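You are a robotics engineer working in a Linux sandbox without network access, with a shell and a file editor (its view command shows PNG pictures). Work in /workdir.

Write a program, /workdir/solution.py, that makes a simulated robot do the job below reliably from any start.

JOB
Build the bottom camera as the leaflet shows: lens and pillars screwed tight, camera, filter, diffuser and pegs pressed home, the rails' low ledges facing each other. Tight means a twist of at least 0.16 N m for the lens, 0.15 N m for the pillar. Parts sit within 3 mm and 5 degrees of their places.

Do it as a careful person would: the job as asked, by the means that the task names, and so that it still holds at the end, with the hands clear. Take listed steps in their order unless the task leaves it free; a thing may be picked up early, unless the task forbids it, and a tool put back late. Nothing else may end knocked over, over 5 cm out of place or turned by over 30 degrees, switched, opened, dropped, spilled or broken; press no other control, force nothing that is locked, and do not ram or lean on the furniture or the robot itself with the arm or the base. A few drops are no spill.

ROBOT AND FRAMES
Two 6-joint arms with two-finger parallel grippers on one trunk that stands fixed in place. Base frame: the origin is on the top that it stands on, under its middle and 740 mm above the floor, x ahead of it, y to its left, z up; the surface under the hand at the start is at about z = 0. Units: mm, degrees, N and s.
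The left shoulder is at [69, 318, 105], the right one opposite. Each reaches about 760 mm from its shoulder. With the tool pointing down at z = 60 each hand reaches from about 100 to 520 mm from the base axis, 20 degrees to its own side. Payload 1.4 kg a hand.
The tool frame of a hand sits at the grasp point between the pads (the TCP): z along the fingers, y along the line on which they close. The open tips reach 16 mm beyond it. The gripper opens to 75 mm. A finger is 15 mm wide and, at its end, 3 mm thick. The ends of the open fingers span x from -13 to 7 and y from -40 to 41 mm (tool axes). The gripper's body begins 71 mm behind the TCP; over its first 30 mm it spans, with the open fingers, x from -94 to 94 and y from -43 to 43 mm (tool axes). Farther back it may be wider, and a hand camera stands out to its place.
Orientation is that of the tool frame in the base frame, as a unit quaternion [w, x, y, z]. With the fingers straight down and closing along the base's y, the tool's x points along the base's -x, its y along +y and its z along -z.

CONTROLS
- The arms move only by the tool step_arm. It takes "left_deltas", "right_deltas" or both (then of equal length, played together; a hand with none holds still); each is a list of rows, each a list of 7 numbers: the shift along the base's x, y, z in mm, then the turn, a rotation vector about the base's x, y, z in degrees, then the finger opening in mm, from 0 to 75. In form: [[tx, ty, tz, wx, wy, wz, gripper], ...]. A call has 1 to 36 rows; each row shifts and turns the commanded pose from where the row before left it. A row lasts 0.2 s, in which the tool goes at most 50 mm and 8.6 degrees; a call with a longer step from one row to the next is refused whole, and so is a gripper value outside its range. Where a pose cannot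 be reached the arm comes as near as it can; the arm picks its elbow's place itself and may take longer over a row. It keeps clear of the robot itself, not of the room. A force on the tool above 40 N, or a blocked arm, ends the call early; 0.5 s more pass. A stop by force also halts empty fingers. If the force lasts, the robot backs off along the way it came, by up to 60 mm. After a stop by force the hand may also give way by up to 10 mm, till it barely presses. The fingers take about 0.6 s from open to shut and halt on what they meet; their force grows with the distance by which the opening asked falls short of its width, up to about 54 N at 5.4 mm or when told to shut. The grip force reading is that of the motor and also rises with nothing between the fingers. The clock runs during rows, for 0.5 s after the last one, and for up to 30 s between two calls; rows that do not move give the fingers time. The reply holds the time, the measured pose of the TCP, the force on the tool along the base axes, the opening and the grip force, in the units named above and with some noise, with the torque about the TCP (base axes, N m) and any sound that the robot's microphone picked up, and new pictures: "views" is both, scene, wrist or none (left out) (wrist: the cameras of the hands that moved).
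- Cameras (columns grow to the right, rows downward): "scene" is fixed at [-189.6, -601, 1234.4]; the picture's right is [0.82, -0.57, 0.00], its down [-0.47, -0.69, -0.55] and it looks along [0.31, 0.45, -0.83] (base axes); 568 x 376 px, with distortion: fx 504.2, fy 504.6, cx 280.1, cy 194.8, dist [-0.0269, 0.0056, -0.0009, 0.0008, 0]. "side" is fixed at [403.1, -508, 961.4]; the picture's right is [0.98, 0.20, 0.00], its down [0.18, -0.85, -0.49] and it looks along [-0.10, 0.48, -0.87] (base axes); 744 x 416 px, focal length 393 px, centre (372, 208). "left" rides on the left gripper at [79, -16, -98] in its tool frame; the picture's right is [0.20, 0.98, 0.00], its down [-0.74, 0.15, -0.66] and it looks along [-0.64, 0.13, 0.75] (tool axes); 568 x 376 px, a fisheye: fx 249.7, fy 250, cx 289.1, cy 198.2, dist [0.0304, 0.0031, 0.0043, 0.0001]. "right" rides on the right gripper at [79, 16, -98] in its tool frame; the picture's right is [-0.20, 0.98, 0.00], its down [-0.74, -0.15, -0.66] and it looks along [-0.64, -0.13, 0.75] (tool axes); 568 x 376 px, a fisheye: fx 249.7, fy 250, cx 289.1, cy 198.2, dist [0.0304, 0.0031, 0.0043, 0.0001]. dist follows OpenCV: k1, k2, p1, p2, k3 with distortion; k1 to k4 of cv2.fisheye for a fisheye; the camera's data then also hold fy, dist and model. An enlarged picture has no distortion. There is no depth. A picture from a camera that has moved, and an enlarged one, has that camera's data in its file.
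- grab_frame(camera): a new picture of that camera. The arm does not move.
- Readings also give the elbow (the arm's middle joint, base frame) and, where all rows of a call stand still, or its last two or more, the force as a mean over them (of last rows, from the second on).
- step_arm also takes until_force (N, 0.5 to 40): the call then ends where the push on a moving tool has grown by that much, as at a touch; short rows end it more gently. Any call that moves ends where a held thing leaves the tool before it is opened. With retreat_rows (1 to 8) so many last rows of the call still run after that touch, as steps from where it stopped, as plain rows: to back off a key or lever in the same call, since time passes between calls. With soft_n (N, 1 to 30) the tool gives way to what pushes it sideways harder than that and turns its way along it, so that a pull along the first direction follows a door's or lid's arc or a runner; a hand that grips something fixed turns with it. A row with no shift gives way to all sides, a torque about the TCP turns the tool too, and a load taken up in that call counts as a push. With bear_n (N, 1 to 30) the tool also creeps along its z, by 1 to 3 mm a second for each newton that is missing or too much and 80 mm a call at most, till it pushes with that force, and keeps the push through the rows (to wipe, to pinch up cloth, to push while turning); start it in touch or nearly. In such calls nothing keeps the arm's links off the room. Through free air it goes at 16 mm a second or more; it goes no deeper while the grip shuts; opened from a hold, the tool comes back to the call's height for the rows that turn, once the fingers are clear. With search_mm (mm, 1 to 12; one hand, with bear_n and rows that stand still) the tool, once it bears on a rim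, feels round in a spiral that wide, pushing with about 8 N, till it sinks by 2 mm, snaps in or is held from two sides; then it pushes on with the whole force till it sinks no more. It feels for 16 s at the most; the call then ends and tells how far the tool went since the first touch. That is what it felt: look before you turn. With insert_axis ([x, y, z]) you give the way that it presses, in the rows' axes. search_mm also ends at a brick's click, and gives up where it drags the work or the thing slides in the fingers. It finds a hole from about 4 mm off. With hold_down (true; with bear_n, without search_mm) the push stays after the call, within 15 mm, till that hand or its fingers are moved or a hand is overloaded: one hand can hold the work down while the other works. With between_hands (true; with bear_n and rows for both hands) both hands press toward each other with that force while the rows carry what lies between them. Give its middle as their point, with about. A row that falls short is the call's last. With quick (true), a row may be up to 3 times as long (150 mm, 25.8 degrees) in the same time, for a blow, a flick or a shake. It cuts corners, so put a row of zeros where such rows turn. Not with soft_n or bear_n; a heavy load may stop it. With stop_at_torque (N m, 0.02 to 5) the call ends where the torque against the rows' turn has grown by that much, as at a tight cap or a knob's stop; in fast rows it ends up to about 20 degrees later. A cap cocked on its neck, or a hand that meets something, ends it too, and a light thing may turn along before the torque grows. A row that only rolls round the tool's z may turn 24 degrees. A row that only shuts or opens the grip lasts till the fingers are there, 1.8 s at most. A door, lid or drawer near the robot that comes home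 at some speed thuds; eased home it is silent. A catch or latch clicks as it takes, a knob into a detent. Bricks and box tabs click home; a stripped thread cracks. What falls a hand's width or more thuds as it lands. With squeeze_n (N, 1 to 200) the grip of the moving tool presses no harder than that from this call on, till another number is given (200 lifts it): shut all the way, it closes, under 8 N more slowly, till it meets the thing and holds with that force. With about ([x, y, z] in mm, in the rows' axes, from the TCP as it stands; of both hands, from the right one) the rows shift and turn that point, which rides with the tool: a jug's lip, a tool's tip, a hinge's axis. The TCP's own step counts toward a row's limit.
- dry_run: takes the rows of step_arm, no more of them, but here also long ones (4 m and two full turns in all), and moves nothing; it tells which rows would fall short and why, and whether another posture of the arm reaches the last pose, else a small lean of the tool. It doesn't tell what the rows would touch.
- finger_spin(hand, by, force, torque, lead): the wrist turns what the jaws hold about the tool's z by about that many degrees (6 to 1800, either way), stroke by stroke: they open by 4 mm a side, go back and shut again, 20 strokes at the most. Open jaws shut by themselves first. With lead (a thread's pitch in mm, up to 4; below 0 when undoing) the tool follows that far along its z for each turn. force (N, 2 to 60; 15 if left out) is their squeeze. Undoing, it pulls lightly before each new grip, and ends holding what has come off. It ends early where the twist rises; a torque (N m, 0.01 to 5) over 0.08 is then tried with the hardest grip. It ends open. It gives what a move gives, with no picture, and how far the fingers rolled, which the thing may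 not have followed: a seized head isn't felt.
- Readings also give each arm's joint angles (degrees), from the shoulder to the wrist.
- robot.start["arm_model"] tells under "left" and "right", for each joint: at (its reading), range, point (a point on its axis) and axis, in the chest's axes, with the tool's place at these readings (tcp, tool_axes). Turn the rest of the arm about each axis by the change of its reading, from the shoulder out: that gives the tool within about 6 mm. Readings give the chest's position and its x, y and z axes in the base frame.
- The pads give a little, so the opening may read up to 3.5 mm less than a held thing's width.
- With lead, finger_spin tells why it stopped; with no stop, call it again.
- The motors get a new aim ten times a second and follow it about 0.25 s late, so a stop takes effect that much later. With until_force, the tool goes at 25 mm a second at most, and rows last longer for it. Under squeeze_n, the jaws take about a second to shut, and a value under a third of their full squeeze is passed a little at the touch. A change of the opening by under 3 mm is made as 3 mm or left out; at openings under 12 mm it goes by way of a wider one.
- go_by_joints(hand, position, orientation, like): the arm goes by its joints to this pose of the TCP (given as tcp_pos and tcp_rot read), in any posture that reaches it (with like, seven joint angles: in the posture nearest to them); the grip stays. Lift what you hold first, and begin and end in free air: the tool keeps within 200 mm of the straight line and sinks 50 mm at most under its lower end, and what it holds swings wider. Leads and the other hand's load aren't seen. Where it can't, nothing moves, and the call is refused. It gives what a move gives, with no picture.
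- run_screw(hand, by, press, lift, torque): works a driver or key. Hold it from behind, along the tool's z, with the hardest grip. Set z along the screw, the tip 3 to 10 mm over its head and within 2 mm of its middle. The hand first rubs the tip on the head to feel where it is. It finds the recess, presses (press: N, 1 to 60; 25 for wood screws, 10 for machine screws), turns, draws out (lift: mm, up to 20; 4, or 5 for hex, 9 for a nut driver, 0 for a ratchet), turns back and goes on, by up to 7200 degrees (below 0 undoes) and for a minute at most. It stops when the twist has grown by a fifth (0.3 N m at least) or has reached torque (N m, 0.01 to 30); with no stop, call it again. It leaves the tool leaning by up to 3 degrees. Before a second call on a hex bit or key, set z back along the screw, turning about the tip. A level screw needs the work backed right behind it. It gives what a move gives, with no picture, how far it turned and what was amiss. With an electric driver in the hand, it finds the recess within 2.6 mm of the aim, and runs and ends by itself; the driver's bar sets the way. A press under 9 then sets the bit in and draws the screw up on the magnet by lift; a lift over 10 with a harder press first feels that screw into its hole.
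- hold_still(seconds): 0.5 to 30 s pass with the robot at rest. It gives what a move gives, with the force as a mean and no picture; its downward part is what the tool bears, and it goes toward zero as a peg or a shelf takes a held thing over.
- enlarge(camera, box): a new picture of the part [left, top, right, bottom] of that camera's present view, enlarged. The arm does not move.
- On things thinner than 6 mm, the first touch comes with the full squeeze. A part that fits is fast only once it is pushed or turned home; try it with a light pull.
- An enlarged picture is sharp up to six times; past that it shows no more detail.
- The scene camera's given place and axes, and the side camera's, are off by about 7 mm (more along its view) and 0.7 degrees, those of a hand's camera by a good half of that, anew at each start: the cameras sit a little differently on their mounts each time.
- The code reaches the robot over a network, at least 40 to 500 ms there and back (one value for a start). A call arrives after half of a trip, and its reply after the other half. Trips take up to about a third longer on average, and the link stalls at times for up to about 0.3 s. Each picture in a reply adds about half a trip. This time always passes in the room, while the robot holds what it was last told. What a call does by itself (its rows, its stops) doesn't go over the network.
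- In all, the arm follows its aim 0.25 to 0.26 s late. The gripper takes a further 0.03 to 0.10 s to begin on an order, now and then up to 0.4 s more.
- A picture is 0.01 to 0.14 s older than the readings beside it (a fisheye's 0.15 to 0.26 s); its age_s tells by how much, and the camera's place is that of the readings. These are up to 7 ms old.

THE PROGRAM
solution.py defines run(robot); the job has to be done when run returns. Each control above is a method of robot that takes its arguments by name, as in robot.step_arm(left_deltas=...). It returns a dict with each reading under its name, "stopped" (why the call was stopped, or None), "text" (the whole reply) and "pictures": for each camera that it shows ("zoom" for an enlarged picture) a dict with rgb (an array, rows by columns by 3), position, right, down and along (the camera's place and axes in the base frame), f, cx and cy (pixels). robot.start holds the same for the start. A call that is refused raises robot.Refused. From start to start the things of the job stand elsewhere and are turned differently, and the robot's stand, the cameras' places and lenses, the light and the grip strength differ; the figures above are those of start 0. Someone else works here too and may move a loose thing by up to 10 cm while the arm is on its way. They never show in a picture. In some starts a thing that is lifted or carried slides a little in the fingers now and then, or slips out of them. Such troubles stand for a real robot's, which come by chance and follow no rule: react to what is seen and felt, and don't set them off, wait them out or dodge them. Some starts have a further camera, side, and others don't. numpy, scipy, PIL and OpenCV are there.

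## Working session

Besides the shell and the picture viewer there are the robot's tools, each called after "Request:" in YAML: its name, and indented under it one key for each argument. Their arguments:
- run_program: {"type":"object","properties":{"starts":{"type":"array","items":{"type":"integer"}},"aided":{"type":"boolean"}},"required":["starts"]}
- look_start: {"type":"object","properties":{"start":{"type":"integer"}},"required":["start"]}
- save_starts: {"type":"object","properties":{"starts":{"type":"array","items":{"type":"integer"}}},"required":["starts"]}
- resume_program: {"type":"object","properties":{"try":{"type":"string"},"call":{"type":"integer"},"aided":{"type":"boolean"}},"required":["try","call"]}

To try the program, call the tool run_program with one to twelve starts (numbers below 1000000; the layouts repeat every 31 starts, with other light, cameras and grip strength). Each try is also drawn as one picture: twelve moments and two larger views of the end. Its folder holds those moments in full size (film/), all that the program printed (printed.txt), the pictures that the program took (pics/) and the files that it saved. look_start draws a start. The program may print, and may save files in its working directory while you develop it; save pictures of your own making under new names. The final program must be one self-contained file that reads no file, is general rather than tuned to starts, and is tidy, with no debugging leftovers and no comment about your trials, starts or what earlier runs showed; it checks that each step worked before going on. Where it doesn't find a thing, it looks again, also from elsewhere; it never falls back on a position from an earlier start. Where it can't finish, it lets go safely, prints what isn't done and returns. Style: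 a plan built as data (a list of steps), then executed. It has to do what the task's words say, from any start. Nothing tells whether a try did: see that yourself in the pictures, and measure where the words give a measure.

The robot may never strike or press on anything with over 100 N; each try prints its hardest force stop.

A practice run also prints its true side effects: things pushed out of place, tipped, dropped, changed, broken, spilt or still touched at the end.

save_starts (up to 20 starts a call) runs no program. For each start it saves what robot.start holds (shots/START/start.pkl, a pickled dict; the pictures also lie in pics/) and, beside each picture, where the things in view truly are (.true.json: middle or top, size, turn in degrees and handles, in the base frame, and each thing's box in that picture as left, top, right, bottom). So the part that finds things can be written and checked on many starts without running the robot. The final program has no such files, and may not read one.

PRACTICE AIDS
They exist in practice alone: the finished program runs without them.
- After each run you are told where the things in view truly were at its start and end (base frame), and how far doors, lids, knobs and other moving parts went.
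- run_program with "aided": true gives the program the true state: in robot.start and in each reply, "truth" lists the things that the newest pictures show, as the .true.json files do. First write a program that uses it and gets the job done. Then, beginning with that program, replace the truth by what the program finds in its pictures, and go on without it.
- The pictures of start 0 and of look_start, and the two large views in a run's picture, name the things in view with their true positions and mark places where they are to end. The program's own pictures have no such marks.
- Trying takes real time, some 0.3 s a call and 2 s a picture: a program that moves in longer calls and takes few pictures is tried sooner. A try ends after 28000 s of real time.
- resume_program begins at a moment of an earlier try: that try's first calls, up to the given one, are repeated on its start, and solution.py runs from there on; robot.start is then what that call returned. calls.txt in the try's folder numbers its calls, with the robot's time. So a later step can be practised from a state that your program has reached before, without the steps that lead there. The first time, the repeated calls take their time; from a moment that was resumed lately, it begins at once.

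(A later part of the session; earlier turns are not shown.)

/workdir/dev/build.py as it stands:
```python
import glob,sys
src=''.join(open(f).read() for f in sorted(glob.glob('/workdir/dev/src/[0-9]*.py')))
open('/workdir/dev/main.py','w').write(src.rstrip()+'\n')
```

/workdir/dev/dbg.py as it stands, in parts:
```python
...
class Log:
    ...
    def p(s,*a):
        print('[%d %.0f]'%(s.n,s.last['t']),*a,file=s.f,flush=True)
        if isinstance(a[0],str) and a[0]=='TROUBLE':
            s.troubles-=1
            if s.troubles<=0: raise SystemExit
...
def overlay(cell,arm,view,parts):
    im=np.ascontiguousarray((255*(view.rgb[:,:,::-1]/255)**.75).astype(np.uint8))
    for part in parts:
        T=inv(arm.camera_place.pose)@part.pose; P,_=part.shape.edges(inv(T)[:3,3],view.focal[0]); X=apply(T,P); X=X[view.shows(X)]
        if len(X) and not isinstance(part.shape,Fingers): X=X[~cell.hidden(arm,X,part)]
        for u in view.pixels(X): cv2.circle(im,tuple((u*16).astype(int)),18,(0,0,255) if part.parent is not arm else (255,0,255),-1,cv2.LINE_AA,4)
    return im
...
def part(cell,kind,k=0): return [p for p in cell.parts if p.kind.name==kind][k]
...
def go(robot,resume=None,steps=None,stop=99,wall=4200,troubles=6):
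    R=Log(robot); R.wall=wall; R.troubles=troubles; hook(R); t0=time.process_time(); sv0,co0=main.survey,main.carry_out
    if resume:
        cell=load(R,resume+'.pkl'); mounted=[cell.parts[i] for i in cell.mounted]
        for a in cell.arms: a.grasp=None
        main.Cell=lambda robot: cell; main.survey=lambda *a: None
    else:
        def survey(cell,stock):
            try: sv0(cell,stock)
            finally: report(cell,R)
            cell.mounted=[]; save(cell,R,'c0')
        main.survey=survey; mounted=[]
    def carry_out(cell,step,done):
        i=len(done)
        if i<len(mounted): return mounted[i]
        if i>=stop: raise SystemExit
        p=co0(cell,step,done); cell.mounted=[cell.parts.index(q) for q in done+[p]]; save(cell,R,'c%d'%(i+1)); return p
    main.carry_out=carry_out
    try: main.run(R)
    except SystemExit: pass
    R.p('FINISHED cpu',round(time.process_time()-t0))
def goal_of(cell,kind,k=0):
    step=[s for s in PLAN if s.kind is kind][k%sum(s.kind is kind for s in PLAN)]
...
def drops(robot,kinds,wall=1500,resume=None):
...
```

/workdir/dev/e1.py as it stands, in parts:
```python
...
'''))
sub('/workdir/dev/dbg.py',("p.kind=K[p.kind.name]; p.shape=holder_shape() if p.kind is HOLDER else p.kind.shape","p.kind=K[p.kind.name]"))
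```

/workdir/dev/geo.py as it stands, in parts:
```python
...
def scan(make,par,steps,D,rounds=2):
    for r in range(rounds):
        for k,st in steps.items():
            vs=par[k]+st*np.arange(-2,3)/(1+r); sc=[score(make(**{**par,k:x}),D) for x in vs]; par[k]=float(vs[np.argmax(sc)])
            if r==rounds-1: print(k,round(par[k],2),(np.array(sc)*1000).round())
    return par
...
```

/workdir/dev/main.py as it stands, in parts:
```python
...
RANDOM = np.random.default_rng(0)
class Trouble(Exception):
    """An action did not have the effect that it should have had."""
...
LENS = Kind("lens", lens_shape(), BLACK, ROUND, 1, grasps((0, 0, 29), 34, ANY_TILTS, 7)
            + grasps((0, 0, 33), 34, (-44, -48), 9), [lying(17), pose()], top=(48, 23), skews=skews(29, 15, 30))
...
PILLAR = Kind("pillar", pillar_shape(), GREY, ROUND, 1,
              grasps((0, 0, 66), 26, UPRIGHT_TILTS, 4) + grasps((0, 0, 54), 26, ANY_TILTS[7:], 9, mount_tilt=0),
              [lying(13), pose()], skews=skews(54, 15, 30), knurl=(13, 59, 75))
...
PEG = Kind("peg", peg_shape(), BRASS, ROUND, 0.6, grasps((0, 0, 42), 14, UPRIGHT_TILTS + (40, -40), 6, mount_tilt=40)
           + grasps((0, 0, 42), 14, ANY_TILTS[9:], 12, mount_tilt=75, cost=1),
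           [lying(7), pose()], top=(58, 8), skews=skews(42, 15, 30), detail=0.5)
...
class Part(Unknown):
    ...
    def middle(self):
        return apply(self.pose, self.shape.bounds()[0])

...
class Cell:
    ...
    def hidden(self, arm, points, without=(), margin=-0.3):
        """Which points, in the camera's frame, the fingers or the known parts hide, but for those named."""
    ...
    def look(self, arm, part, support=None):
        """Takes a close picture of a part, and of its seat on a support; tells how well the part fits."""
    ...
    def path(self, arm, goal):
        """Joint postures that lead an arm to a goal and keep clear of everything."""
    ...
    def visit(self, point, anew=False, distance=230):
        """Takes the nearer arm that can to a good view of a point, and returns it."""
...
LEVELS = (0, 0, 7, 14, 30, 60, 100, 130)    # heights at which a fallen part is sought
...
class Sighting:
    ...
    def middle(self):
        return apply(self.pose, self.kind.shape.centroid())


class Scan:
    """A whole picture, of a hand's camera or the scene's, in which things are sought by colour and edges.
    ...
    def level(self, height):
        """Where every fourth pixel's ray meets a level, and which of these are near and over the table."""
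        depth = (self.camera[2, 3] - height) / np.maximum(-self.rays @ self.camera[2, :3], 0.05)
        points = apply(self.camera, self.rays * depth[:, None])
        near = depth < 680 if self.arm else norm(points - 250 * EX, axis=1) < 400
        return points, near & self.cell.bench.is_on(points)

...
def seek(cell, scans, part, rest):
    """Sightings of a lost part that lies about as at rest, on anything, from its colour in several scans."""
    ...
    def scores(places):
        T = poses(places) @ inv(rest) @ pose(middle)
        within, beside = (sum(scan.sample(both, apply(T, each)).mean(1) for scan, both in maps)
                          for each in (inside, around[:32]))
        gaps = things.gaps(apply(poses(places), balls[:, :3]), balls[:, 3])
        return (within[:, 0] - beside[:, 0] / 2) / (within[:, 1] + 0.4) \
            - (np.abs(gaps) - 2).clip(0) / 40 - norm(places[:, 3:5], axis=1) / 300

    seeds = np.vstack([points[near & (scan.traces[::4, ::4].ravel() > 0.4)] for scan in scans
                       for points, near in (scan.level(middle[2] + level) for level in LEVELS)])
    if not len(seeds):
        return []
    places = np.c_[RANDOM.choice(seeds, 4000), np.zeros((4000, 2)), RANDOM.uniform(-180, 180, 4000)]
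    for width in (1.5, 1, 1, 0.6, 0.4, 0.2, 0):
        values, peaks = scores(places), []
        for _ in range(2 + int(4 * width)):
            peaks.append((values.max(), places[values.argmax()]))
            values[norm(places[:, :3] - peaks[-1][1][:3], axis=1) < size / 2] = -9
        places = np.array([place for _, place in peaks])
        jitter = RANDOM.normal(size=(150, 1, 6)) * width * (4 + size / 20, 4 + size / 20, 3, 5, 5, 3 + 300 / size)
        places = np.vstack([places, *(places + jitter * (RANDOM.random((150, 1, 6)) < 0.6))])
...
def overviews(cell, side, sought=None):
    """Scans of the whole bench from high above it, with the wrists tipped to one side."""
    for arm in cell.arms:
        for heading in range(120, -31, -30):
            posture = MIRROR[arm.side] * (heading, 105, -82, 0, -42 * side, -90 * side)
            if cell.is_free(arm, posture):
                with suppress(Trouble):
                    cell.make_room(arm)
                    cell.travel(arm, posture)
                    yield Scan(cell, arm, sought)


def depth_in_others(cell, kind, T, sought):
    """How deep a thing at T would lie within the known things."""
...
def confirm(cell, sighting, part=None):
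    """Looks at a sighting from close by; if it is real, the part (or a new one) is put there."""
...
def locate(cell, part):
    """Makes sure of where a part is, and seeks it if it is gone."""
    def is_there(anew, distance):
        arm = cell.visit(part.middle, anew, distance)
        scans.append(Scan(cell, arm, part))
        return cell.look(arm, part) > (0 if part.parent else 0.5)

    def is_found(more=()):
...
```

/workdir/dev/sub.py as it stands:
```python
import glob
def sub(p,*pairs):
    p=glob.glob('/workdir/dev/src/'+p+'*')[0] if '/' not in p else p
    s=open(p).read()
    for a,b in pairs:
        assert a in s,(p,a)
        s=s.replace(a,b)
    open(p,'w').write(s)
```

```bash
cd /workdir/dev; python - <<'E'
from sub import sub
sub('/workdir/dev/dbg.py',("cell.hidden(arm,X,part)","cell.hidden(arm,X,[part])"),
("    except SystemExit: pass\n","    except SystemExit: pass\n    except Exception: import traceback; R.p('CRASH',traceback.format_exc()); print('CRASH')\n"))
sub('75_find',('''        arm = cell.visit(part.middle, anew, distance)
        scans.append(Scan(cell, arm, part))
        return cell.look(arm, part) > (0 if part.parent else 0.5)
''','''        with suppress(Trouble):
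            arm = cell.visit(part.middle, anew, distance)
            if cell.look(arm, part) > (0 if part.parent else 0.5):
                return True
            scans.append(Scan(cell, arm, part))
        return False
'''),
('''    seeds = np.vstack([points[near & (scan.traces[::4, ::4].ravel() > 0.4)] for scan in scans
                       for points, near in (scan.level(middle[2] + level) for level in LEVELS)])
    if not len(seeds):
        return []
    places = np.c_[RANDOM.choice(seeds, 4000),''','''    seeds = [points[near & (scan.traces[::4, ::4].ravel() > 0.4)] for scan in scans
             for points, near in (scan.level(middle[2] + level) for level in LEVELS)]
    if not any(map(len, seeds)):
        return []
    places = np.c_[RANDOM.choice(np.vstack(seeds), 4000),'''))
E
python build.py; python -c "import dbg"; rm -rf ../runs/037_*; cat > ../solution.py <<'E'
import sys; sys.path.insert(0,'/workdir/dev')
from dbg import *
def run(robot): drops(robot,[PEG,PEG,LENS,PEG,PILLAR],wall=900)
E
```

```text
(no output)
```

Request:
run_program:
  starts: [6,10]
  aided: true

```text
start 6: the program ran to its end; ended at 731 s after 223 calls; force stops 0; side effects: none; picture: runs/038_start6/film.png
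truly, at the start (base frame, mm): camera base middle [371.0, -281.0, 13.0], turned 74.0 degrees; carrier plate middle [210.0, -515.0, 21.0], turned 159.0 degrees; ring light middle [233.0, -737.0, 14.0], turned -148.0 degrees; board rail middle [495.0, -64.0, 8.0], turned -100.0 degrees; board rail middle [145.0, -233.0, 8.0], turned 92.0 degrees; camera middle [110.0, -4.0, 23.0], turned 51.0 degrees; lens middle [488.0, 193.0, 17.0], turned 114.0 degrees; lens filter middle [198.0, -136.0, 6.0], turned 45.0 degrees; pillar middle [210.0, 36.0, 13.0], turned -98.0 degrees; pillar middle [589.0, 144.0, 13.0], turned -159.0 degrees; pillar middle [373.0, -95.0, 13.0], turned 142.0 degrees; pillar middle [419.0, 21.0, 13.0], turned 109.0 degrees; diffuser ring middle [603.0, -542.0, 8.0], turned -5.0 degrees; brass peg middle [327.0, 169.0, 40.0], turned -96.0 degrees; brass peg middle [321.0, 119.0, 40.0], turned -96.0 degrees; brass peg middle [316.0, 69.0, 40.0], turned -96.0 degrees
truly, at the end (base frame, mm): camera base middle [371.0, -281.0, 13.0], turned 74.0 degrees; carrier plate middle [210.0, -515.0, 21.0], turned 159.0 degrees; ring light middle [233.0, -737.0, 14.0], turned -148.0 degrees; board rail middle [495.0, -64.0, 8.0], turned -100.0 degrees; board rail middle [145.0, -233.0, 8.0], turned 92.0 degrees; camera middle [110.0, -4.0, 23.0], turned 51.0 degrees; lens middle [488.0, 193.0, 17.0], turned 114.0 degrees; lens filter middle [198.0, -136.0, 6.0], turned 45.0 degrees; pillar middle [210.0, 36.0, 13.0], turned -98.0 degrees; pillar middle [589.0, 144.0, 13.0], turned -159.0 degrees; pillar middle [373.0, -95.0, 13.0], turned 142.0 degrees; pillar middle [419.0, 21.0, 13.0], turned 109.0 degrees; diffuser ring middle [603.0, -542.0, 8.0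], turned -5.0 degrees; brass peg middle [327.0, 169.0, 40.0], turned -96.0 degrees; brass peg middle [321.0, 119.0, 40.0], turned -96.0 degrees; brass peg middle [375.0, -36.0, 7.0], turned -173.0 degrees

start 10: the program ran to its end; ended at 721 s after 214 calls; force stops 0; side effects: bc peg is still touched; picture: runs/038_start10/film.png
truly, at the start (base frame, mm): camera base middle [323.0, -266.0, 13.0], turned -87.0 degrees; carrier plate middle [169.0, -475.0, 16.0], turned -107.0 degrees; ring light middle [287.0, -701.0, 14.0], turned -164.0 degrees; board rail middle [434.0, -277.0, 8.0], turned -83.0 degrees; board rail middle [434.0, -461.0, 8.0], turned 105.0 degrees; camera middle [275.0, -107.0, 23.0], turned -118.0 degrees; lens middle [255.0, 216.0, 17.0], turned -162.0 degrees; lens filter middle [405.0, 210.0, 6.0], turned -107.0 degrees; pillar middle [180.0, -140.0, 13.0], turned -23.0 degrees; pillar middle [535.0, 19.0, 13.0], turned -98.0 degrees; pillar middle [247.0, 33.0, 13.0], turned -147.0 degrees; pillar middle [116.0, -10.0, 13.0], turned 59.0 degrees; diffuser ring middle [520.0, -672.0, 8.0], turned -106.0 degrees; brass peg middle [435.0, 114.0, 40.0], turned -95.0 degrees; brass peg middle [430.0, 64.0, 40.0], turned -95.0 degrees; brass peg middle [426.0, 14.0, 40.0], turned -95.0 degrees
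truly, at the end (base frame, mm): camera base middle [323.0, -266.0, 13.0], turned -87.0 degrees; carrier plate middle [169.0, -475.0, 16.0], turned -107.0 degrees; ring light middle [287.0, -701.0, 14.0], turned -164.0 degrees; board rail middle [434.0, -277.0, 8.0], turned -83.0 degrees; board rail middle [434.0, -461.0, 8.0], turned 105.0 degrees; camera middle [275.0, -107.0, 23.0], turned -118.0 degrees; lens middle [255.0, 216.0, 17.0], turned -162.0 degrees; lens filter middle [405.0, 210.0, 6.0], turned -107.0 degrees; pillar middle [180.0, -140.0, 13.0], turned -23.0 degrees; pillar middle [535.0, 19.0, 13.0], turned -98.0 degrees; pillar middle [247.0, 33.0, 13.0], turned -147.0 degrees; pillar middle [116.0, -10.0, 13.0], turned 59.0 degrees; diffuser ring middle [520.0, -672.0, 8.0], turned -106.0 degrees; brass peg middle [312.0, -18.0, 34.0], turned 162.0 degrees; brass peg middle [365.0, 59.0, 29.0], turned -39.0 degrees; brass peg middle [425.0, 15.0, 40.0], turned -95.0 degrees
```

```bash
cd /workdir; for d in $(ls -d runs/* | tail -2); do echo "=== $d"; grep -E -A12 "CRASH" $d/log.txt; awk '/DROP/{f=1} f' $d/log.txt | grep -E "DROP|FOUND|PICKED|DONE|TROUBLE|CONFIRM" | cut -c1-170; done
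```

```text
=== runs/038_start10
[124 495] DROP peg 0.5 [492.91 -16.73 198.48]
[139 525]    CONFIRM peg [432.93 -57.43  20.7 ] 0.83 [0.78 0.53] 13.6
[139 525] FOUND peg [432, -50, 21] yaw -55 tilt 90 z [11, 31] est [432.6 -56.6  19.1] lean 91.1
[149 561] PICKED peg [433, -51, 45] yaw -39 tilt 91 z [35, 55] est [432.7 -56.4  45.9] lean 91.6 zdot -0.03
[157 584] DONE peg None
[176 627] DROP peg 1.0 [367.53  91.8  121.2 ]
[196 673]    CONFIRM peg [365.47  54.11   7.  ] 0.84 [0.7  0.88] -16.0
[196 673] FOUND peg [366, 59, 7] yaw 0 tilt 90 z [0, 14] est [366.   53.3   6.9] lean 90.0
[214 720] PICKED peg [365, 59, 29] yaw -39 tilt 89 z [22, 36] est [363.7  55.2  30.3] lean 90.0 zdot -0.00
=== runs/038_start6
[135 523] DROP peg 0.25 [352.38 -56.23  84.91]
[155 566]    CONFIRM peg [350.44 -56.36  32.38] 0.69 [0.85] 0.0
[155 566] FOUND peg [316, 69, 40] yaw -96 tilt 0 z [6, 73] est [349.4 -57.2  33.5] lean 0.0
[165 584] PICKED peg [316, 69, 40] yaw -96 tilt 0 z [6, 73] est [347.8 -57.5  55.6] lean 1.1 zdot 1.00
[177 606] DONE peg None
[190 636] DROP peg 0.25 [382.24 -19.49  82.4 ]
[203 657] FOUND peg [370, 1, 34] yaw -111 tilt 0 z [0, 67] est [407.  -24.6   7. ] lean 90.0
[208 693] TROUBLE1 the peg is not where it was [([327.0, 169.0, 40.0], 0), ([321.0, 119.0, 40.0], 0), ([370.0, 1.0, 34.0], 0)]
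```

```bash
cd /workdir/dev; python - <<'E'
from sub import sub
import re,glob
p=glob.glob('src/75_find*')[0]; s=open(p).read(); i=s.index('def locate(')
s=s[:i]+'''def locate(cell, part):
    """Makes sure of where a part is, and seeks it if it is gone."""
    def is_found(more_scans=()):
        scans.extend(more_scans)
        sightings = [sighting for rest in part.kind.rests for sighting in seek(cell, scans, part, rest)]
        return any(confirm(cell, sighting, part) for sighting in sorted(sightings, key=lambda one: -one.merit)[:3])

    cell.wary, scans, seen = True, [], 0
    for anew, distance in ((False, 230), (True, 260), (True, 300)):
        with suppress(Trouble):
            if seen < 2:
                arm = cell.visit(part.middle, anew, distance)
                seen += cell.look(arm, part) > 0.5
                scans.append(Scan(cell, arm, part))
    found = seen == 2 or is_found() or is_found(overviews(cell, 1, part)) or is_found(overviews(cell, -1, part))
    cell.wary = False
    if not found:
        raise Trouble(f"the {part.kind.name} can't be found")


'''
open(p,'w').write(s)
E
python build.py; python -c "import dbg"; cat > ../solution.py <<'E'
import sys; sys.path.insert(0,'/workdir/dev')
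from dbg import *
def run(robot): go(robot,wall=7500,troubles=8)
E
```

```text
(no output)
```

Request:
run_program:
  starts: [0,4,8,10,12,13,14,15,33,34,37,40]
  aided: true

```text
start 0: the program ran to its end; ended at 3645 s after 1625 calls; force stops 0; side effects: bc rail is still touched; picture: runs/039_start0/film.png
truly, at the start (base frame, mm): camera base middle [321.0, 129.0, 13.0], turned -90.0 degrees; carrier plate middle [341.0, -121.0, 22.0], turned -67.0 degrees; ring light middle [210.0, -368.0, 14.0], turned 118.0 degrees; board rail middle [193.0, 178.0, 8.0], turned -90.0 degrees; board rail middle [459.0, 91.0, 8.0], turned -78.0 degrees; camera middle [274.0, 295.0, 23.0], turned 29.0 degrees; lens middle [226.0, 567.0, 17.0], turned 123.0 degrees; lens filter middle [264.0, 483.0, 6.0], turned 12.0 degrees; pillar middle [265.0, 375.0, 13.0], turned 160.0 degrees; pillar middle [360.0, 367.0, 13.0], turned 99.0 degrees; pillar middle [73.0, 484.0, 13.0], turned -133.0 degrees; pillar middle [442.0, 599.0, 13.0], turned 156.0 degrees; diffuser ring middle [559.0, -111.0, 8.0], turned -87.0 degrees; brass peg middle [447.0, 499.0, 40.0], turned -82.0 degrees; brass peg middle [454.0, 450.0, 40.0], turned -82.0 degrees; brass peg middle [461.0, 400.0, 40.0], turned -82.0 degrees
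truly, at the end (base frame, mm): camera base middle [321.0, 129.0, 13.0], turned -90.0 degrees; carrier plate middle [321.0, 129.0, 102.0], turned -90.0 degrees; ring light middle [320.0, 129.0, 113.0], turned -127.0 degrees; board rail middle [353.0, 124.0, 167.0], turned -90.0 degrees; board rail middle [459.0, 91.0, 8.0], turned -78.0 degrees; camera middle [321.0, 129.0, 37.0], turned -1.0 degrees; lens middle [321.0, 129.0, 79.0], turned 9.0 degrees; lens filter middle [321.0, 129.0, 101.0], turned -40.0 degrees; pillar middle [375.0, 201.0, 61.0], turned -122.0 degrees; pillar middle [267.0, 201.0, 61.0], turned 150.0 degrees; pillar middle [374.0, 57.0, 61.0], turned -113.0 degrees; pillar middle [266.0, 57.0, 61.0], turned 111.0 degrees; diffuser ring middle [320.0, 129.0, 130.0], turned -64.0 degrees; brass peg middle [352.0, 188.0, 125.0], turned -98.0 degrees; brass peg middle [293.0, 193.0, 125.0], turned -136.0 degrees; brass peg middle [349.0, 62.0, 125.0], turned -121.0 degrees
camera: the camera is not where it was
rail: the rail doesn't go into its seat
rail: the rail doesn't go into its seat

start 4: the program ran to its end; ended at 2696 s after 1119 calls; force stops 0; side effects: none; picture: runs/039_start4/film.png
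truly, at the start (base frame, mm): camera base middle [364.0, -287.0, 13.0], turned 80.0 degrees; carrier plate middle [359.0, -493.0, 22.0], turned -174.0 degrees; ring light middle [78.0, -494.0, 14.0], turned -111.0 degrees; board rail middle [478.0, -172.0, 8.0], turned -89.0 degrees; board rail middle [473.0, -360.0, 8.0], turned -90.0 degrees; camera middle [301.0, -100.0, 23.0], turned 52.0 degrees; lens middle [568.0, 83.0, 17.0], turned -40.0 degrees; pillar middle [458.0, 243.0, 13.0], turned 93.0 degrees; pillar middle [106.0, -33.0, 13.0], turned -88.0 degrees; pillar middle [381.0, 142.0, 13.0], turned -56.0 degrees; pillar middle [121.0, 125.0, 13.0], turned -99.0 degrees; diffuser ring middle [127.0, -677.0, 8.0], turned 61.0 degrees; brass peg middle [386.0, 17.0, 40.0], turned -92.0 degrees; brass peg middle [384.0, -33.0, 40.0], turned -92.0 degrees; brass peg middle [383.0, -83.0, 40.0], turned -92.0 degrees; brass peg middle [381.0, -133.0, 40.0], turned -92.0 degrees
truly, at the end (base frame, mm): camera base middle [364.0, -287.0, 13.0], turned 80.0 degrees; carrier plate middle [364.0, -287.0, 102.0], turned -100.0 degrees; ring light middle [364.0, -288.0, 113.0], turned -36.0 degrees; board rail middle [478.0, -172.0, 8.0], turned -89.0 degrees; board rail middle [473.0, -360.0, 8.0], turned -90.0 degrees; camera middle [364.0, -287.0, 37.0], turned -11.0 degrees; lens middle [364.0, -287.0, 79.0], turned 82.0 degrees; lens filter middle [364.0, -287.0, 101.0], turned 144.0 degrees; pillar middle [299.0, -349.0, 61.0], turned 52.0 degrees; pillar middle [430.0, -225.0, 61.0], turned -175.0 degrees; pillar middle [405.0, -367.0, 61.0], turned 144.0 degrees; pillar middle [324.0, -207.0, 61.0], turned 8.0 degrees; diffuser ring middle [364.0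, -288.0, 130.0], turned 141.0 degrees; brass peg middle [411.0, -163.0, 7.0], turned 114.0 degrees; brass peg middle [347.0, -219.0, 125.0], turned -100.0 degrees; brass peg middle [381.0, -355.0, 125.0], turned -161.0 degrees
pillar: the arm was stopped: stopped in row 9 (left hand): the held thing left the tool; the commanded pose is now the measured one
peg: the arm was stopped: stopped in row 7 (right hand): the held thing left the tool; the commanded pose is now the measured one
peg: the peg is not where it was
peg: no way to bring the peg to its place
peg: no way to bring the peg to its place
peg: no way to bring the peg to its place
peg: no way to bring the peg to its place
peg: no way to bring the peg to its place

start 8: the program ran to its end; ended at 2153 s after 741 calls; force stops 0; side effects: none; picture: runs/039_start8/film.png
truly, at the start (base frame, mm): camera base middle [299.0, -149.0, 13.0], turned -92.0 degrees; carrier plate middle [247.0, -382.0, 22.0], turned 57.0 degrees; ring light middle [249.0, -566.0, 14.0], turned -165.0 degrees; board rail middle [326.0, -14.0, 8.0], turned 174.0 degrees; board rail middle [405.0, -358.0, 8.0], turned 93.0 degrees; camera middle [87.0, 91.0, 23.0], turned 118.0 degrees; lens middle [201.0, 172.0, 17.0], turned 11.0 degrees; lens filter middle [449.0, -74.0, 6.0], turned -113.0 degrees; pillar middle [328.0, 359.0, 13.0], turned -96.0 degrees; pillar middle [554.0, 243.0, 13.0], turned 9.0 degrees; pillar middle [350.0, 170.0, 13.0], turned -48.0 degrees; pillar middle [608.0, 142.0, 13.0], turned -141.0 degrees; diffuser ring middle [537.0, -471.0, 8.0], turned 82.0 degrees; brass peg middle [443.0, 206.0, 40.0], turned -90.0 degrees; brass peg middle [443.0, 156.0, 40.0], turned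 -90.0 degrees; brass peg middle [443.0, 106.0, 40.0], turned -90.0 degrees
truly, at the end (base frame, mm): camera base middle [299.0, -149.0, 13.0], turned -92.0 degrees; carrier plate middle [247.0, -382.0, 22.0], turned 57.0 degrees; ring light middle [249.0, -566.0, 14.0], turned -165.0 degrees; board rail middle [326.0, -14.0, 8.0], turned 174.0 degrees; board rail middle [405.0, -358.0, 8.0], turned 93.0 degrees; camera middle [299.0, -149.0, 37.0], turned 88.0 degrees; lens middle [299.0, -149.0, 79.0], turned 150.0 degrees; lens filter middle [299.0, -149.0, 101.0], turned -68.0 degrees; pillar middle [248.0, -75.0, 61.0], turned 144.0 degrees; pillar middle [350.0, -223.0, 61.0], turned 140.0 degrees; pillar middle [356.0, -79.0, 61.0], turned -130.0 degrees; pillar middle [608.0, 142.0, 13.0], turned -141.0 degrees; diffuser ring middle [537.0, -471.0, 8.0], turned 82.0 degrees; brass peg middle [443.0, 206.0, 40.0], turned -90.0 degrees; brass peg middle [443.0, 156.0, 40.0], turned -90.0 degrees; brass peg middle [443.0, 106.0, 40.0], turned -90.0 degrees
pillar: the pillar is not where it was
pillar: no free path
pillar: no way to bring the pillar to its place
pillar: no way to bring the pillar to its place
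pillar: no way to bring the pillar to its place
pillar: no way to bring the pillar to its place
pillar: no way to bring the pillar to its place
pillar: no way to bring the pillar to its place

start 10: the program ran to its end; ended at 3035 s after 1111 calls; force stops 0; side effects: none; picture: runs/039_start10/film.png
truly, at the start (base frame, mm): camera base middle [323.0, -266.0, 13.0], turned -87.0 degrees; carrier plate middle [169.0, -475.0, 16.0], turned -107.0 degrees; ring light middle [287.0, -701.0, 14.0], turned -164.0 degrees; board rail middle [434.0, -277.0, 8.0], turned -83.0 degrees; board rail middle [434.0, -461.0, 8.0], turned 105.0 degrees; camera middle [275.0, -107.0, 23.0], turned -118.0 degrees; lens middle [255.0, 216.0, 17.0], turned -162.0 degrees; lens filter middle [405.0, 210.0, 6.0], turned -107.0 degrees; pillar middle [180.0, -140.0, 13.0], turned -23.0 degrees; pillar middle [535.0, 19.0, 13.0], turned -98.0 degrees; pillar middle [247.0, 33.0, 13.0], turned -147.0 degrees; pillar middle [116.0, -10.0, 13.0], turned 59.0 degrees; diffuser ring middle [520.0, -672.0, 8.0], turned -106.0 degrees; brass peg middle [435.0, 114.0, 40.0], turned -95.0 degrees; brass peg middle [430.0, 64.0, 40.0], turned -95.0 degrees; brass peg middle [426.0, 14.0, 40.0], turned -95.0 degrees
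truly, at the end (base frame, mm): camera base middle [323.0, -266.0, 13.0], turned -87.0 degrees; carrier plate middle [323.0, -266.0, 102.0], turned -87.0 degrees; ring light middle [323.0, -265.0, 113.0], turned -82.0 degrees; board rail middle [293.0, -267.0, 157.0], turned 93.0 degrees; board rail middle [349.0, -264.0, 157.0], turned -87.0 degrees; camera middle [323.0, -266.0, 37.0], turned -178.0 degrees; lens middle [323.0, -266.0, 79.0], turned -89.0 degrees; lens filter middle [323.0, -266.0, 101.0], turned 156.0 degrees; pillar middle [266.0, -196.0, 61.0], turned -144.0 degrees; pillar middle [381.0, -335.0, 61.0], turned -68.0 degrees; pillar middle [373.0, -191.0, 61.0], turned 124.0 degrees; pillar middle [273.0, -340.0, 61.0], turned -41.0 degrees; diffuser ring middle [323.0, -265.0, 130.0], turned -53.0 degrees; brass peg middle [353.0, -328.0, 125.0], turned -102.0 degrees; brass peg middle [298.0, -331.0, 125.0], turned -162.0 degrees; brass peg middle [347.0, -200.0, 125.0], turned -102.0 degrees
lens: the arm was stopped: out of reach
lens: the arm was stopped: out of reach
lens: the arm was stopped: out of reach
lens: the arm was stopped: out of reach
lens: the arm was stopped: out of reach
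lens: the arm was stopped: out of reach
diffuser: the diffuser is not where it was

start 12: the program ran to its end; ended at 3249 s after 1250 calls; force stops 1, the hardest at 40 N; side effects: none; picture: runs/039_start12/film.png
truly, at the start (base frame, mm): camera base middle [190.0, -51.0, 13.0], turned 175.0 degrees; carrier plate middle [391.0, -282.0, 22.0], turned 164.0 degrees; ring light middle [180.0, -474.0, 14.0], turned -125.0 degrees; board rail middle [340.0, 58.0, 8.0], turned 79.0 degrees; board rail middle [468.0, -140.0, 8.0], turned -81.0 degrees; camera middle [203.0, -214.0, 23.0], turned 125.0 degrees; lens middle [209.0, 88.0, 17.0], turned -65.0 degrees; lens filter middle [324.0, 295.0, 6.0], turned 101.0 degrees; pillar middle [559.0, 244.0, 13.0], turned -124.0 degrees; pillar middle [322.0, -155.0, 13.0], turned -7.0 degrees; pillar middle [205.0, 338.0, 13.0], turned -64.0 degrees; pillar middle [264.0, 182.0, 13.0], turned -18.0 degrees; diffuser ring middle [535.0, -452.0, 8.0], turned -45.0 degrees; brass peg middle [442.0, 265.0, 40.0], turned -87.0 degrees; brass peg middle [444.0, 215.0, 40.0], turned -87.0 degrees; brass peg middle [446.0, 165.0, 40.0], turned -87.0 degrees
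truly, at the end (base frame, mm): camera base middle [190.0, -51.0, 13.0], turned 175.0 degrees; carrier plate middle [189.0, -51.0, 102.0], turned 175.0 degrees; ring light middle [189.0, -51.0, 113.0], turned 4.0 degrees; board rail middle [187.0, -79.0, 157.0], turned 174.0 degrees; board rail middle [192.0, -23.0, 157.0], turned -5.0 degrees; camera middle [190.0, -51.0, 37.0], turned 174.0 degrees; lens middle [190.0, -51.0, 79.0], turned -37.0 degrees; lens filter middle [190.0, -51.0, 102.0], turned 19.0 degrees; pillar middle [123.0, 9.0, 61.0], turned 6.0 degrees; pillar middle [256.0, -112.0, 61.0], turned -140.0 degrees; pillar middle [266.0, -4.0, 61.0], turned 40.0 degrees; pillar middle [113.0, -99.0, 61.0], turned -141.0 degrees; diffuser ring middle [189.0, -51.0, 130.0], turned 50.0 degrees; brass peg middle [251.0, -85.0, 125.0], turned -140.0 degrees; brass peg middle [256.0, -29.0, 125.0], turned -155.0 degrees; brass peg middle [123.0, -73.0, 125.0], turned 175.0 degrees

start 13: the program ran to its end; ended at 1040 s after 441 calls; force stops 1, the hardest at 40 N; side effects: bc camera is still touched; picture: runs/039_start13/film.png
truly, at the start (base frame, mm): camera base middle [258.0, -215.0, 13.0], turned -63.0 degrees; carrier plate middle [132.0, -494.0, 17.0], turned 146.0 degrees; ring light middle [545.0, -564.0, 14.0], turned -89.0 degrees; board rail middle [411.0, -361.0, 8.0], turned 173.0 degrees; board rail middle [480.0, -155.0, 8.0], turned -92.0 degrees; camera middle [344.0, 251.0, 23.0], turned -26.0 degrees; lens middle [104.0, -4.0, 17.0], turned 163.0 degrees; lens filter middle [374.0, -46.0, 6.0], turned 172.0 degrees; pillar middle [422.0, -130.0, 13.0], turned -128.0 degrees; pillar middle [566.0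, 42.0, 13.0], turned 133.0 degrees; pillar middle [376.0, 56.0, 13.0], turned -104.0 degrees; pillar middle [272.0, -31.0, 13.0], turned 13.0 degrees; diffuser ring middle [304.0, -680.0, 8.0], turned -171.0 degrees; brass peg middle [449.0, 115.0, 40.0], turned -88.0 degrees; brass peg middle [450.0, 65.0, 40.0], turned -88.0 degrees; brass peg middle [452.0, 15.0, 40.0], turned -88.0 degrees
truly, at the end (base frame, mm): camera base middle [258.0, -215.0, 13.0], turned -63.0 degrees; carrier plate middle [132.0, -494.0, 17.0], turned 146.0 degrees; ring light middle [545.0, -564.0, 14.0], turned -89.0 degrees; board rail middle [411.0, -361.0, 8.0], turned 173.0 degrees; board rail middle [480.0, -155.0, 8.0], turned -92.0 degrees; camera middle [258.0, -215.0, 37.0], turned -63.0 degrees; lens middle [104.0, -4.0, 17.0], turned 163.0 degrees; lens filter middle [374.0, -46.0, 6.0], turned 172.0 degrees; pillar middle [422.0, -130.0, 13.0], turned -128.0 degrees; pillar middle [566.0, 42.0, 13.0], turned 133.0 degrees; pillar middle [376.0, 56.0, 13.0], turned -104.0 degrees; pillar middle [272.0, -31.0, 13.0], turned 13.0 degrees; diffuser ring middle [304.0, -680.0, 8.0], turned -171.0 degrees; brass peg middle [449.0, 115.0, 40.0], turned -88.0 degrees; brass peg middle [450.0, 65.0, 40.0], turned -88.0 degrees; brass peg middle [452.0, 15.0, 40.0], turned -88.0 degrees
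camera: the arm was stopped: stopped in row 2 (left hand): the force on the tool passed its limit at 40 N (the readings are from after the stop); the commanded pose is now the measured one
camera: the camera doesn't snap home
camera: the camera doesn't snap home
camera: the camera doesn't snap home
camera: the camera doesn't snap home
camera: the camera doesn't snap home
camera: the camera doesn't snap home
camera: the arm was stopped: out of reach

start 14: the program ran to its end; ended at 1707 s after 649 calls; force stops 0; side effects: none; picture: runs/039_start14/film.png
truly, at the start (base frame, mm): camera base middle [371.0, -58.0, 13.0], turned -91.0 degrees; carrier plate middle [422.0, -344.0, 21.0], turned -101.0 degrees; ring light middle [129.0, -460.0, 14.0], turned 17.0 degrees; board rail middle [486.0, -18.0, 8.0], turned -82.0 degrees; board rail middle [493.0, -195.0, 8.0], turned -92.0 degrees; camera middle [220.0, -32.0, 23.0], turned -119.0 degrees; lens middle [162.0, 61.0, 17.0], turned -177.0 degrees; lens filter middle [335.0, 168.0, 6.0], turned -101.0 degrees; pillar middle [315.0, 326.0, 13.0], turned -10.0 degrees; pillar middle [333.0, 432.0, 13.0], turned -115.0 degrees; pillar middle [452.0, 431.0, 13.0], turned -63.0 degrees; pillar middle [224.0, 390.0, 13.0], turned -87.0 degrees; diffuser ring middle [510.0, -511.0, 8.0], turned -170.0 degrees; brass peg middle [432.0, 308.0, 40.0], turned -87.0 degrees; brass peg middle [434.0, 258.0, 40.0], turned -87.0 degrees; brass peg middle [437.0, 208.0, 40.0], turned -87.0 degrees
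truly, at the end (base frame, mm): camera base middle [371.0, -58.0, 13.0], turned -91.0 degrees; carrier plate middle [422.0, -344.0, 21.0], turned -101.0 degrees; ring light middle [129.0, -460.0, 14.0], turned 17.0 degrees; board rail middle [486.0, -18.0, 8.0], turned -82.0 degrees; board rail middle [493.0, -195.0, 8.0], turned -92.0 degrees; camera middle [370.0, -59.0, 38.0], turned 179.0 degrees; lens middle [370.0, -59.0, 81.0], turned -54.0 degrees; lens filter middle [370.0, -59.0, 103.0], turned -113.0 degrees; pillar middle [315.0, 326.0, 13.0], turned -10.0 degrees; pillar middle [333.0, 432.0, 13.0], turned -115.0 degrees; pillar middle [452.0, 431.0, 13.0], turned -63.0 degrees; pillar middle [224.0, 390.0, 13.0], turned -87.0 degrees; diffuser ring middle [510.0, -511.0, 8.0], turned -170.0 degrees; brass peg middle [432.0, 308.0, 40.0], turned -87.0 degrees; brass peg middle [434.0, 258.0, 40.0], turned -87.0 degrees; brass peg middle [437.0, 208.0, 40.0], turned -87.0 degrees
lens: the hand doesn't get to where it is sent
filter: the filter doesn't snap home
filter: the filter doesn't snap home
filter: the filter doesn't snap home
filter: the filter doesn't snap home
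filter: the filter doesn't snap home
filter: the filter doesn't snap home
filter: the filter doesn't snap home

start 15: the program ran to its end; ended at 3024 s after 1264 calls; force stops 0; side effects: none; picture: runs/039_start15/film.png
truly, at the start (base frame, mm): camera base middle [334.0, 174.0, 13.0], turned -76.0 degrees; carrier plate middle [410.0, -170.0, 15.0], turned -165.0 degrees; ring light middle [273.0, -342.0, 14.0], turned 89.0 degrees; board rail middle [482.0, 250.0, 8.0], turned -105.0 degrees; board rail middle [480.0, 42.0, 8.0], turned -83.0 degrees; camera middle [296.0, 19.0, 23.0], turned 135.0 degrees; lens middle [204.0, 105.0, 17.0], turned 75.0 degrees; lens filter middle [494.0, 483.0, 6.0], turned -100.0 degrees; pillar middle [178.0, 215.0, 13.0], turned -179.0 degrees; pillar middle [312.0, 601.0, 13.0], turned -157.0 degrees; pillar middle [325.0, 451.0, 13.0], turned -102.0 degrees; pillar middle [134.0, 420.0, 13.0], turned -64.0 degrees; diffuser ring middle [499.0, -343.0, 8.0], turned -77.0 degrees; brass peg middle [425.0, 520.0, 40.0], turned -88.0 degrees; brass peg middle [427.0, 470.0, 40.0], turned -88.0 degrees; brass peg middle [429.0, 420.0, 40.0], turned -88.0 degrees
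truly, at the end (base frame, mm): camera base middle [334.0, 174.0, 13.0], turned -76.0 degrees; carrier plate middle [334.0, 173.0, 102.0], turned -76.0 degrees; ring light middle [334.0, 174.0, 113.0], turned -163.0 degrees; board rail middle [361.0, 180.0, 157.0], turned -76.0 degrees; board rail middle [307.0, 167.0, 157.0], turned 104.0 degrees; camera middle [334.0, 174.0, 37.0], turned -167.0 degrees; lens middle [334.0, 174.0, 79.0], turned -152.0 degrees; lens filter middle [334.0, 174.0, 101.0], turned -144.0 degrees; pillar middle [404.0, 116.0, 61.0], turned -95.0 degrees; pillar middle [265.0, 231.0, 61.0], turned 90.0 degrees; pillar middle [369.0, 256.0, 61.0], turned -98.0 degrees; pillar middle [299.0, 91.0, 61.0], turned 159.0 degrees; diffuser ring middle [334.0, 174.0, 130.0], turned 71.0 degrees; brass peg middle [291.0, 229.0, 125.0], turned -136.0 degrees; brass peg middle [346.0, 242.0, 125.0], turned -106.0 degrees; brass peg middle [376.0, 118.0, 125.0], turned -120.0 degrees
pillar: the pillar is not where it was
pillar: the place is out of reach
plate: the arm was stopped: stopped in row 6 (right hand): the held thing left the tool; the commanded pose is now the measured one

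start 33: the program ran to its end; ended at 1262 s after 472 calls; force stops 0; side effects: none; picture: runs/039_start33/film.png
truly, at the start (base frame, mm): camera base middle [323.0, 250.0, 13.0], turned -90.0 degrees; carrier plate middle [186.0, -26.0, 19.0], turned -151.0 degrees; ring light middle [287.0, -234.0, 14.0], turned 59.0 degrees; board rail middle [434.0, 325.0, 8.0], turned 100.0 degrees; board rail middle [432.0, 60.0, 8.0], turned -90.0 degrees; camera middle [243.0, 449.0, 23.0], turned 46.0 degrees; lens middle [424.0, 706.0, 17.0], turned 47.0 degrees; lens filter middle [195.0, 309.0, 6.0], turned 134.0 degrees; pillar middle [141.0, 170.0, 13.0], turned 163.0 degrees; pillar middle [299.0, 709.0, 13.0], turned -131.0 degrees; pillar middle [267.0, 596.0, 13.0], turned -91.0 degrees; pillar middle [131.0, 484.0, 13.0], turned 56.0 degrees; diffuser ring middle [520.0, -119.0, 8.0], turned 99.0 degrees; brass peg middle [446.0, 607.0, 40.0], turned -130.0 degrees; brass peg middle [414.0, 569.0, 40.0], turned -130.0 degrees; brass peg middle [382.0, 531.0, 40.0], turned -130.0 degrees
truly, at the end (base frame, mm): camera base middle [323.0, 250.0, 13.0], turned -90.0 degrees; carrier plate middle [197.0, -119.0, 8.0], turned -176.0 degrees; ring light middle [287.0, -234.0, 14.0], turned 59.0 degrees; board rail middle [434.0, 325.0, 8.0], turned 100.0 degrees; board rail middle [432.0, 60.0, 8.0], turned -90.0 degrees; camera middle [325.0, 250.0, 41.0], turned -1.0 degrees; lens middle [335.0, 250.0, 83.0], turned -112.0 degrees; lens filter middle [340.0, 250.0, 104.0], turned 96.0 degrees; pillar middle [141.0, 170.0, 13.0], turned 163.0 degrees; pillar middle [299.0, 709.0, 13.0], turned -131.0 degrees; pillar middle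 [269.0, 322.0, 61.0], turned 140.0 degrees; pillar middle [131.0, 484.0, 13.0], turned 56.0 degrees; diffuser ring middle [520.0, -119.0, 8.0], turned 99.0 degrees; brass peg middle [446.0, 607.0, 40.0], turned -130.0 degrees; brass peg middle [414.0, 569.0, 40.0], turned -130.0 degrees; brass peg middle [382.0, 531.0, 40.0], turned -130.0 degrees
CRASH

start 34: the program ran to its end; ended at 3389 s after 1487 calls; force stops 0; side effects: bc carrier is still touched; picture: runs/039_start34/film.png
truly, at the start (base frame, mm): camera base middle [214.0, 118.0, 13.0], turned -156.0 degrees; carrier plate middle [387.0, -130.0, 21.0], turned 11.0 degrees; ring light middle [256.0, -357.0, 14.0], turned 60.0 degrees; board rail middle [496.0, 129.0, 8.0], turned -83.0 degrees; board rail middle [450.0, 63.0, 8.0], turned -89.0 degrees; camera middle [374.0, 5.0, 23.0], turned 75.0 degrees; lens middle [188.0, 453.0, 17.0], turned -133.0 degrees; lens filter middle [473.0, 558.0, 6.0], turned 52.0 degrees; pillar middle [252.0, 470.0, 13.0], turned 96.0 degrees; pillar middle [382.0, 115.0, 13.0], turned 65.0 degrees; pillar middle [285.0, 300.0, 13.0], turned -112.0 degrees; pillar middle [566.0, 435.0, 13.0], turned -171.0 degrees; diffuser ring middle [459.0, -342.0, 8.0], turned 90.0 degrees; brass peg middle [418.0, 447.0, 40.0], turned -98.0 degrees; brass peg middle [411.0, 398.0, 40.0], turned -98.0 degrees; brass peg middle [404.0, 348.0, 40.0], turned -98.0 degrees
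truly, at the end (base frame, mm): camera base middle [213.0, 118.0, 13.0], turned -156.0 degrees; carrier plate middle [301.0, 58.0, 157.0], turned 14.0 degrees; ring light middle [256.0, -357.0, 14.0], turned 60.0 degrees; board rail middle [496.0, 129.0, 8.0], turned -83.0 degrees; board rail middle [450.0, 63.0, 8.0], turned -89.0 degrees; camera middle [213.0, 119.0, 37.0], turned 24.0 degrees; lens middle [213.0, 119.0, 79.0], turned 49.0 degrees; lens filter middle [213.0, 119.0, 101.0], turned -33.0 degrees; pillar middle [257.0, 197.0, 61.0], turned -35.0 degrees; pillar middle [170.0, 40.0, 61.0], turned 128.0 degrees; pillar middle [126.0, 138.0, 61.0], turned 17.0 degrees; pillar middle [301.0, 99.0, 61.0], turned 121.0 degrees; diffuser ring middle [459.0, -342.0, 8.0], turned 90.0 degrees; brass peg middle [418.0, 447.0, 40.0], turned -98.0 degrees; brass peg middle [411.0, 398.0, 40.0], turned -98.0 degrees; brass peg middle [404.0, 348.0, 40.0], turned -98.0 degrees
pillar: the pillar doesn't go into its seat
pillar: the arm was stopped: stopped in row 4 (left hand): the held thing left the tool; the commanded pose is now the measured one
pillar: the arm was stopped: stopped in row 15 (left hand): the held thing left the tool; the commanded pose is now the measured one
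pillar: the pillar is not where it was
plate: the base was not where it had been
plate: the arm was stopped: out of reach
plate: the arm was stopped: out of reach
plate: the arm was stopped: out of reach

start 37: the program ran to its end; ended at 3143 s after 1293 calls; force stops 0; side effects: none; picture: runs/039_start37/film.png
truly, at the start (base frame, mm): camera base middle [371.0, -281.0, 13.0], turned 74.0 degrees; carrier plate middle [210.0, -515.0, 21.0], turned 159.0 degrees; ring light middle [233.0, -737.0, 14.0], turned -148.0 degrees; board rail middle [495.0, -64.0, 8.0], turned -100.0 degrees; board rail middle [145.0, -233.0, 8.0], turned 92.0 degrees; camera middle [110.0, -4.0, 23.0], turned 51.0 degrees; lens middle [488.0, 193.0, 17.0], turned 114.0 degrees; lens filter middle [198.0, -136.0, 6.0], turned 45.0 degrees; pillar middle [210.0, 36.0, 13.0], turned -98.0 degrees; pillar middle [589.0, 144.0, 13.0], turned -159.0 degrees; pillar middle [373.0, -95.0, 13.0], turned 142.0 degrees; pillar middle [419.0, 21.0, 13.0], turned 109.0 degrees; diffuser ring middle [603.0, -542.0, 8.0], turned -5.0 degrees; brass peg middle [327.0, 169.0, 40.0], turned -96.0 degrees; brass peg middle [321.0, 119.0, 40.0], turned -96.0 degrees; brass peg middle [316.0, 69.0, 40.0], turned -96.0 degrees
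truly, at the end (base frame, mm): camera base middle [366.0, -281.0, 13.0], turned 74.0 degrees; carrier plate middle [366.0, -282.0, 102.0], turned -106.0 degrees; ring light middle [366.0, -281.0, 113.0], turned -84.0 degrees; board rail middle [393.0, -290.0, 157.0], turned -106.0 degrees; board rail middle [340.0, -272.0, 157.0], turned 75.0 degrees; camera middle [366.0, -281.0, 37.0], turned -16.0 degrees; lens middle [366.0, -281.0, 79.0], turned -72.0 degrees; lens filter middle [366.0, -281.0, 101.0], turned -7.0 degrees; pillar middle [334.0, -198.0, 61.0], turned 62.0 degrees; pillar middle [295.0, -336.0, 61.0], turned -46.0 degrees; pillar middle [438.0, -227.0, 61.0], turned -30.0 degrees; pillar middle [399.0, -365.0, 61.0], turned 158.0 degrees; diffuser ring middle [366.0, -281.0, 130.0], turned 17.0 degrees; brass peg middle [322.0, -335.0, 125.0], turned -151.0 degrees; brass peg middle [411.0, -228.0, 125.0], turned -152.0 degrees; brass peg middle [376.0, -351.0, 125.0], turned -135.0 degrees
camera: the hand doesn't get to where it is sent
pillar: the pillar has slid in the fingers
pillar: the pillar has slid in the fingers
pillar: the pillar is not where it was
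pillar: the hand doesn't get to where it is sent

start 40: the program ran to its end; ended at 2751 s after 1158 calls; force stops 0; side effects: bc carrier is still touched; picture: runs/039_start40/film.png
truly, at the start (base frame, mm): camera base middle [239.0, -211.0, 13.0], turned 179.0 degrees; carrier plate middle [227.0, -416.0, 22.0], turned -86.0 degrees; ring light middle [349.0, -655.0, 14.0], turned 95.0 degrees; board rail middle [493.0, -68.0, 8.0], turned -90.0 degrees; board rail middle [425.0, -267.0, 8.0], turned -25.0 degrees; camera middle [190.0, 38.0, 23.0], turned 97.0 degrees; lens middle [406.0, -103.0, 17.0], turned 97.0 degrees; lens filter middle [81.0, 96.0, 6.0], turned -169.0 degrees; pillar middle [325.0, 16.0, 13.0], turned -148.0 degrees; pillar middle [317.0, 192.0, 13.0], turned 41.0 degrees; pillar middle [172.0, 249.0, 13.0], turned -126.0 degrees; pillar middle [530.0, 129.0, 13.0], turned -83.0 degrees; diffuser ring middle [393.0, -421.0, 8.0], turned 24.0 degrees; brass peg middle [438.0, 205.0, 40.0], turned -90.0 degrees; brass peg middle [438.0, 155.0, 40.0], turned -90.0 degrees; brass peg middle [438.0, 105.0, 40.0], turned -90.0 degrees
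truly, at the end (base frame, mm): camera base middle [239.0, -211.0, 13.0], turned 179.0 degrees; carrier plate middle [238.0, -259.0, 121.0], turned -39.0 degrees; ring light middle [349.0, -655.0, 14.0], turned 95.0 degrees; board rail middle [493.0, -68.0, 8.0], turned -90.0 degrees; board rail middle [425.0, -267.0, 8.0], turned -25.0 degrees; camera middle [239.0, -211.0, 37.0], turned 88.0 degrees; lens middle [239.0, -211.0, 79.0], turned -116.0 degrees; lens filter middle [239.0, -211.0, 101.0], turned 136.0 degrees; pillar middle [312.0, -158.0, 61.0], turned 146.0 degrees; pillar middle [310.0, -266.0, 61.0], turned 120.0 degrees; pillar middle [168.0, -155.0, 61.0], turned 117.0 degrees; pillar middle [166.0, -263.0, 61.0], turned -30.0 degrees; diffuser ring middle [393.0, -421.0, 8.0], turned 24.0 degrees; brass peg middle [438.0, 205.0, 40.0], turned -90.0 degrees; brass peg middle [438.0, 155.0, 40.0], turned -90.0 degrees; brass peg middle [438.0, 105.0, 40.0], turned -90.0 degrees
lens: the arm was stopped: stopped in row 6 (right hand): the held thing left the tool; the commanded pose is now the measured one
plate: the base was not where it had been
plate: the arm was stopped: out of reach
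plate: it found no way there; nothing moved
plate: it found no way there; nothing moved
plate: it found no way there; nothing moved
plate: it found no way there; nothing moved
plate: it found no way there; nothing moved
```

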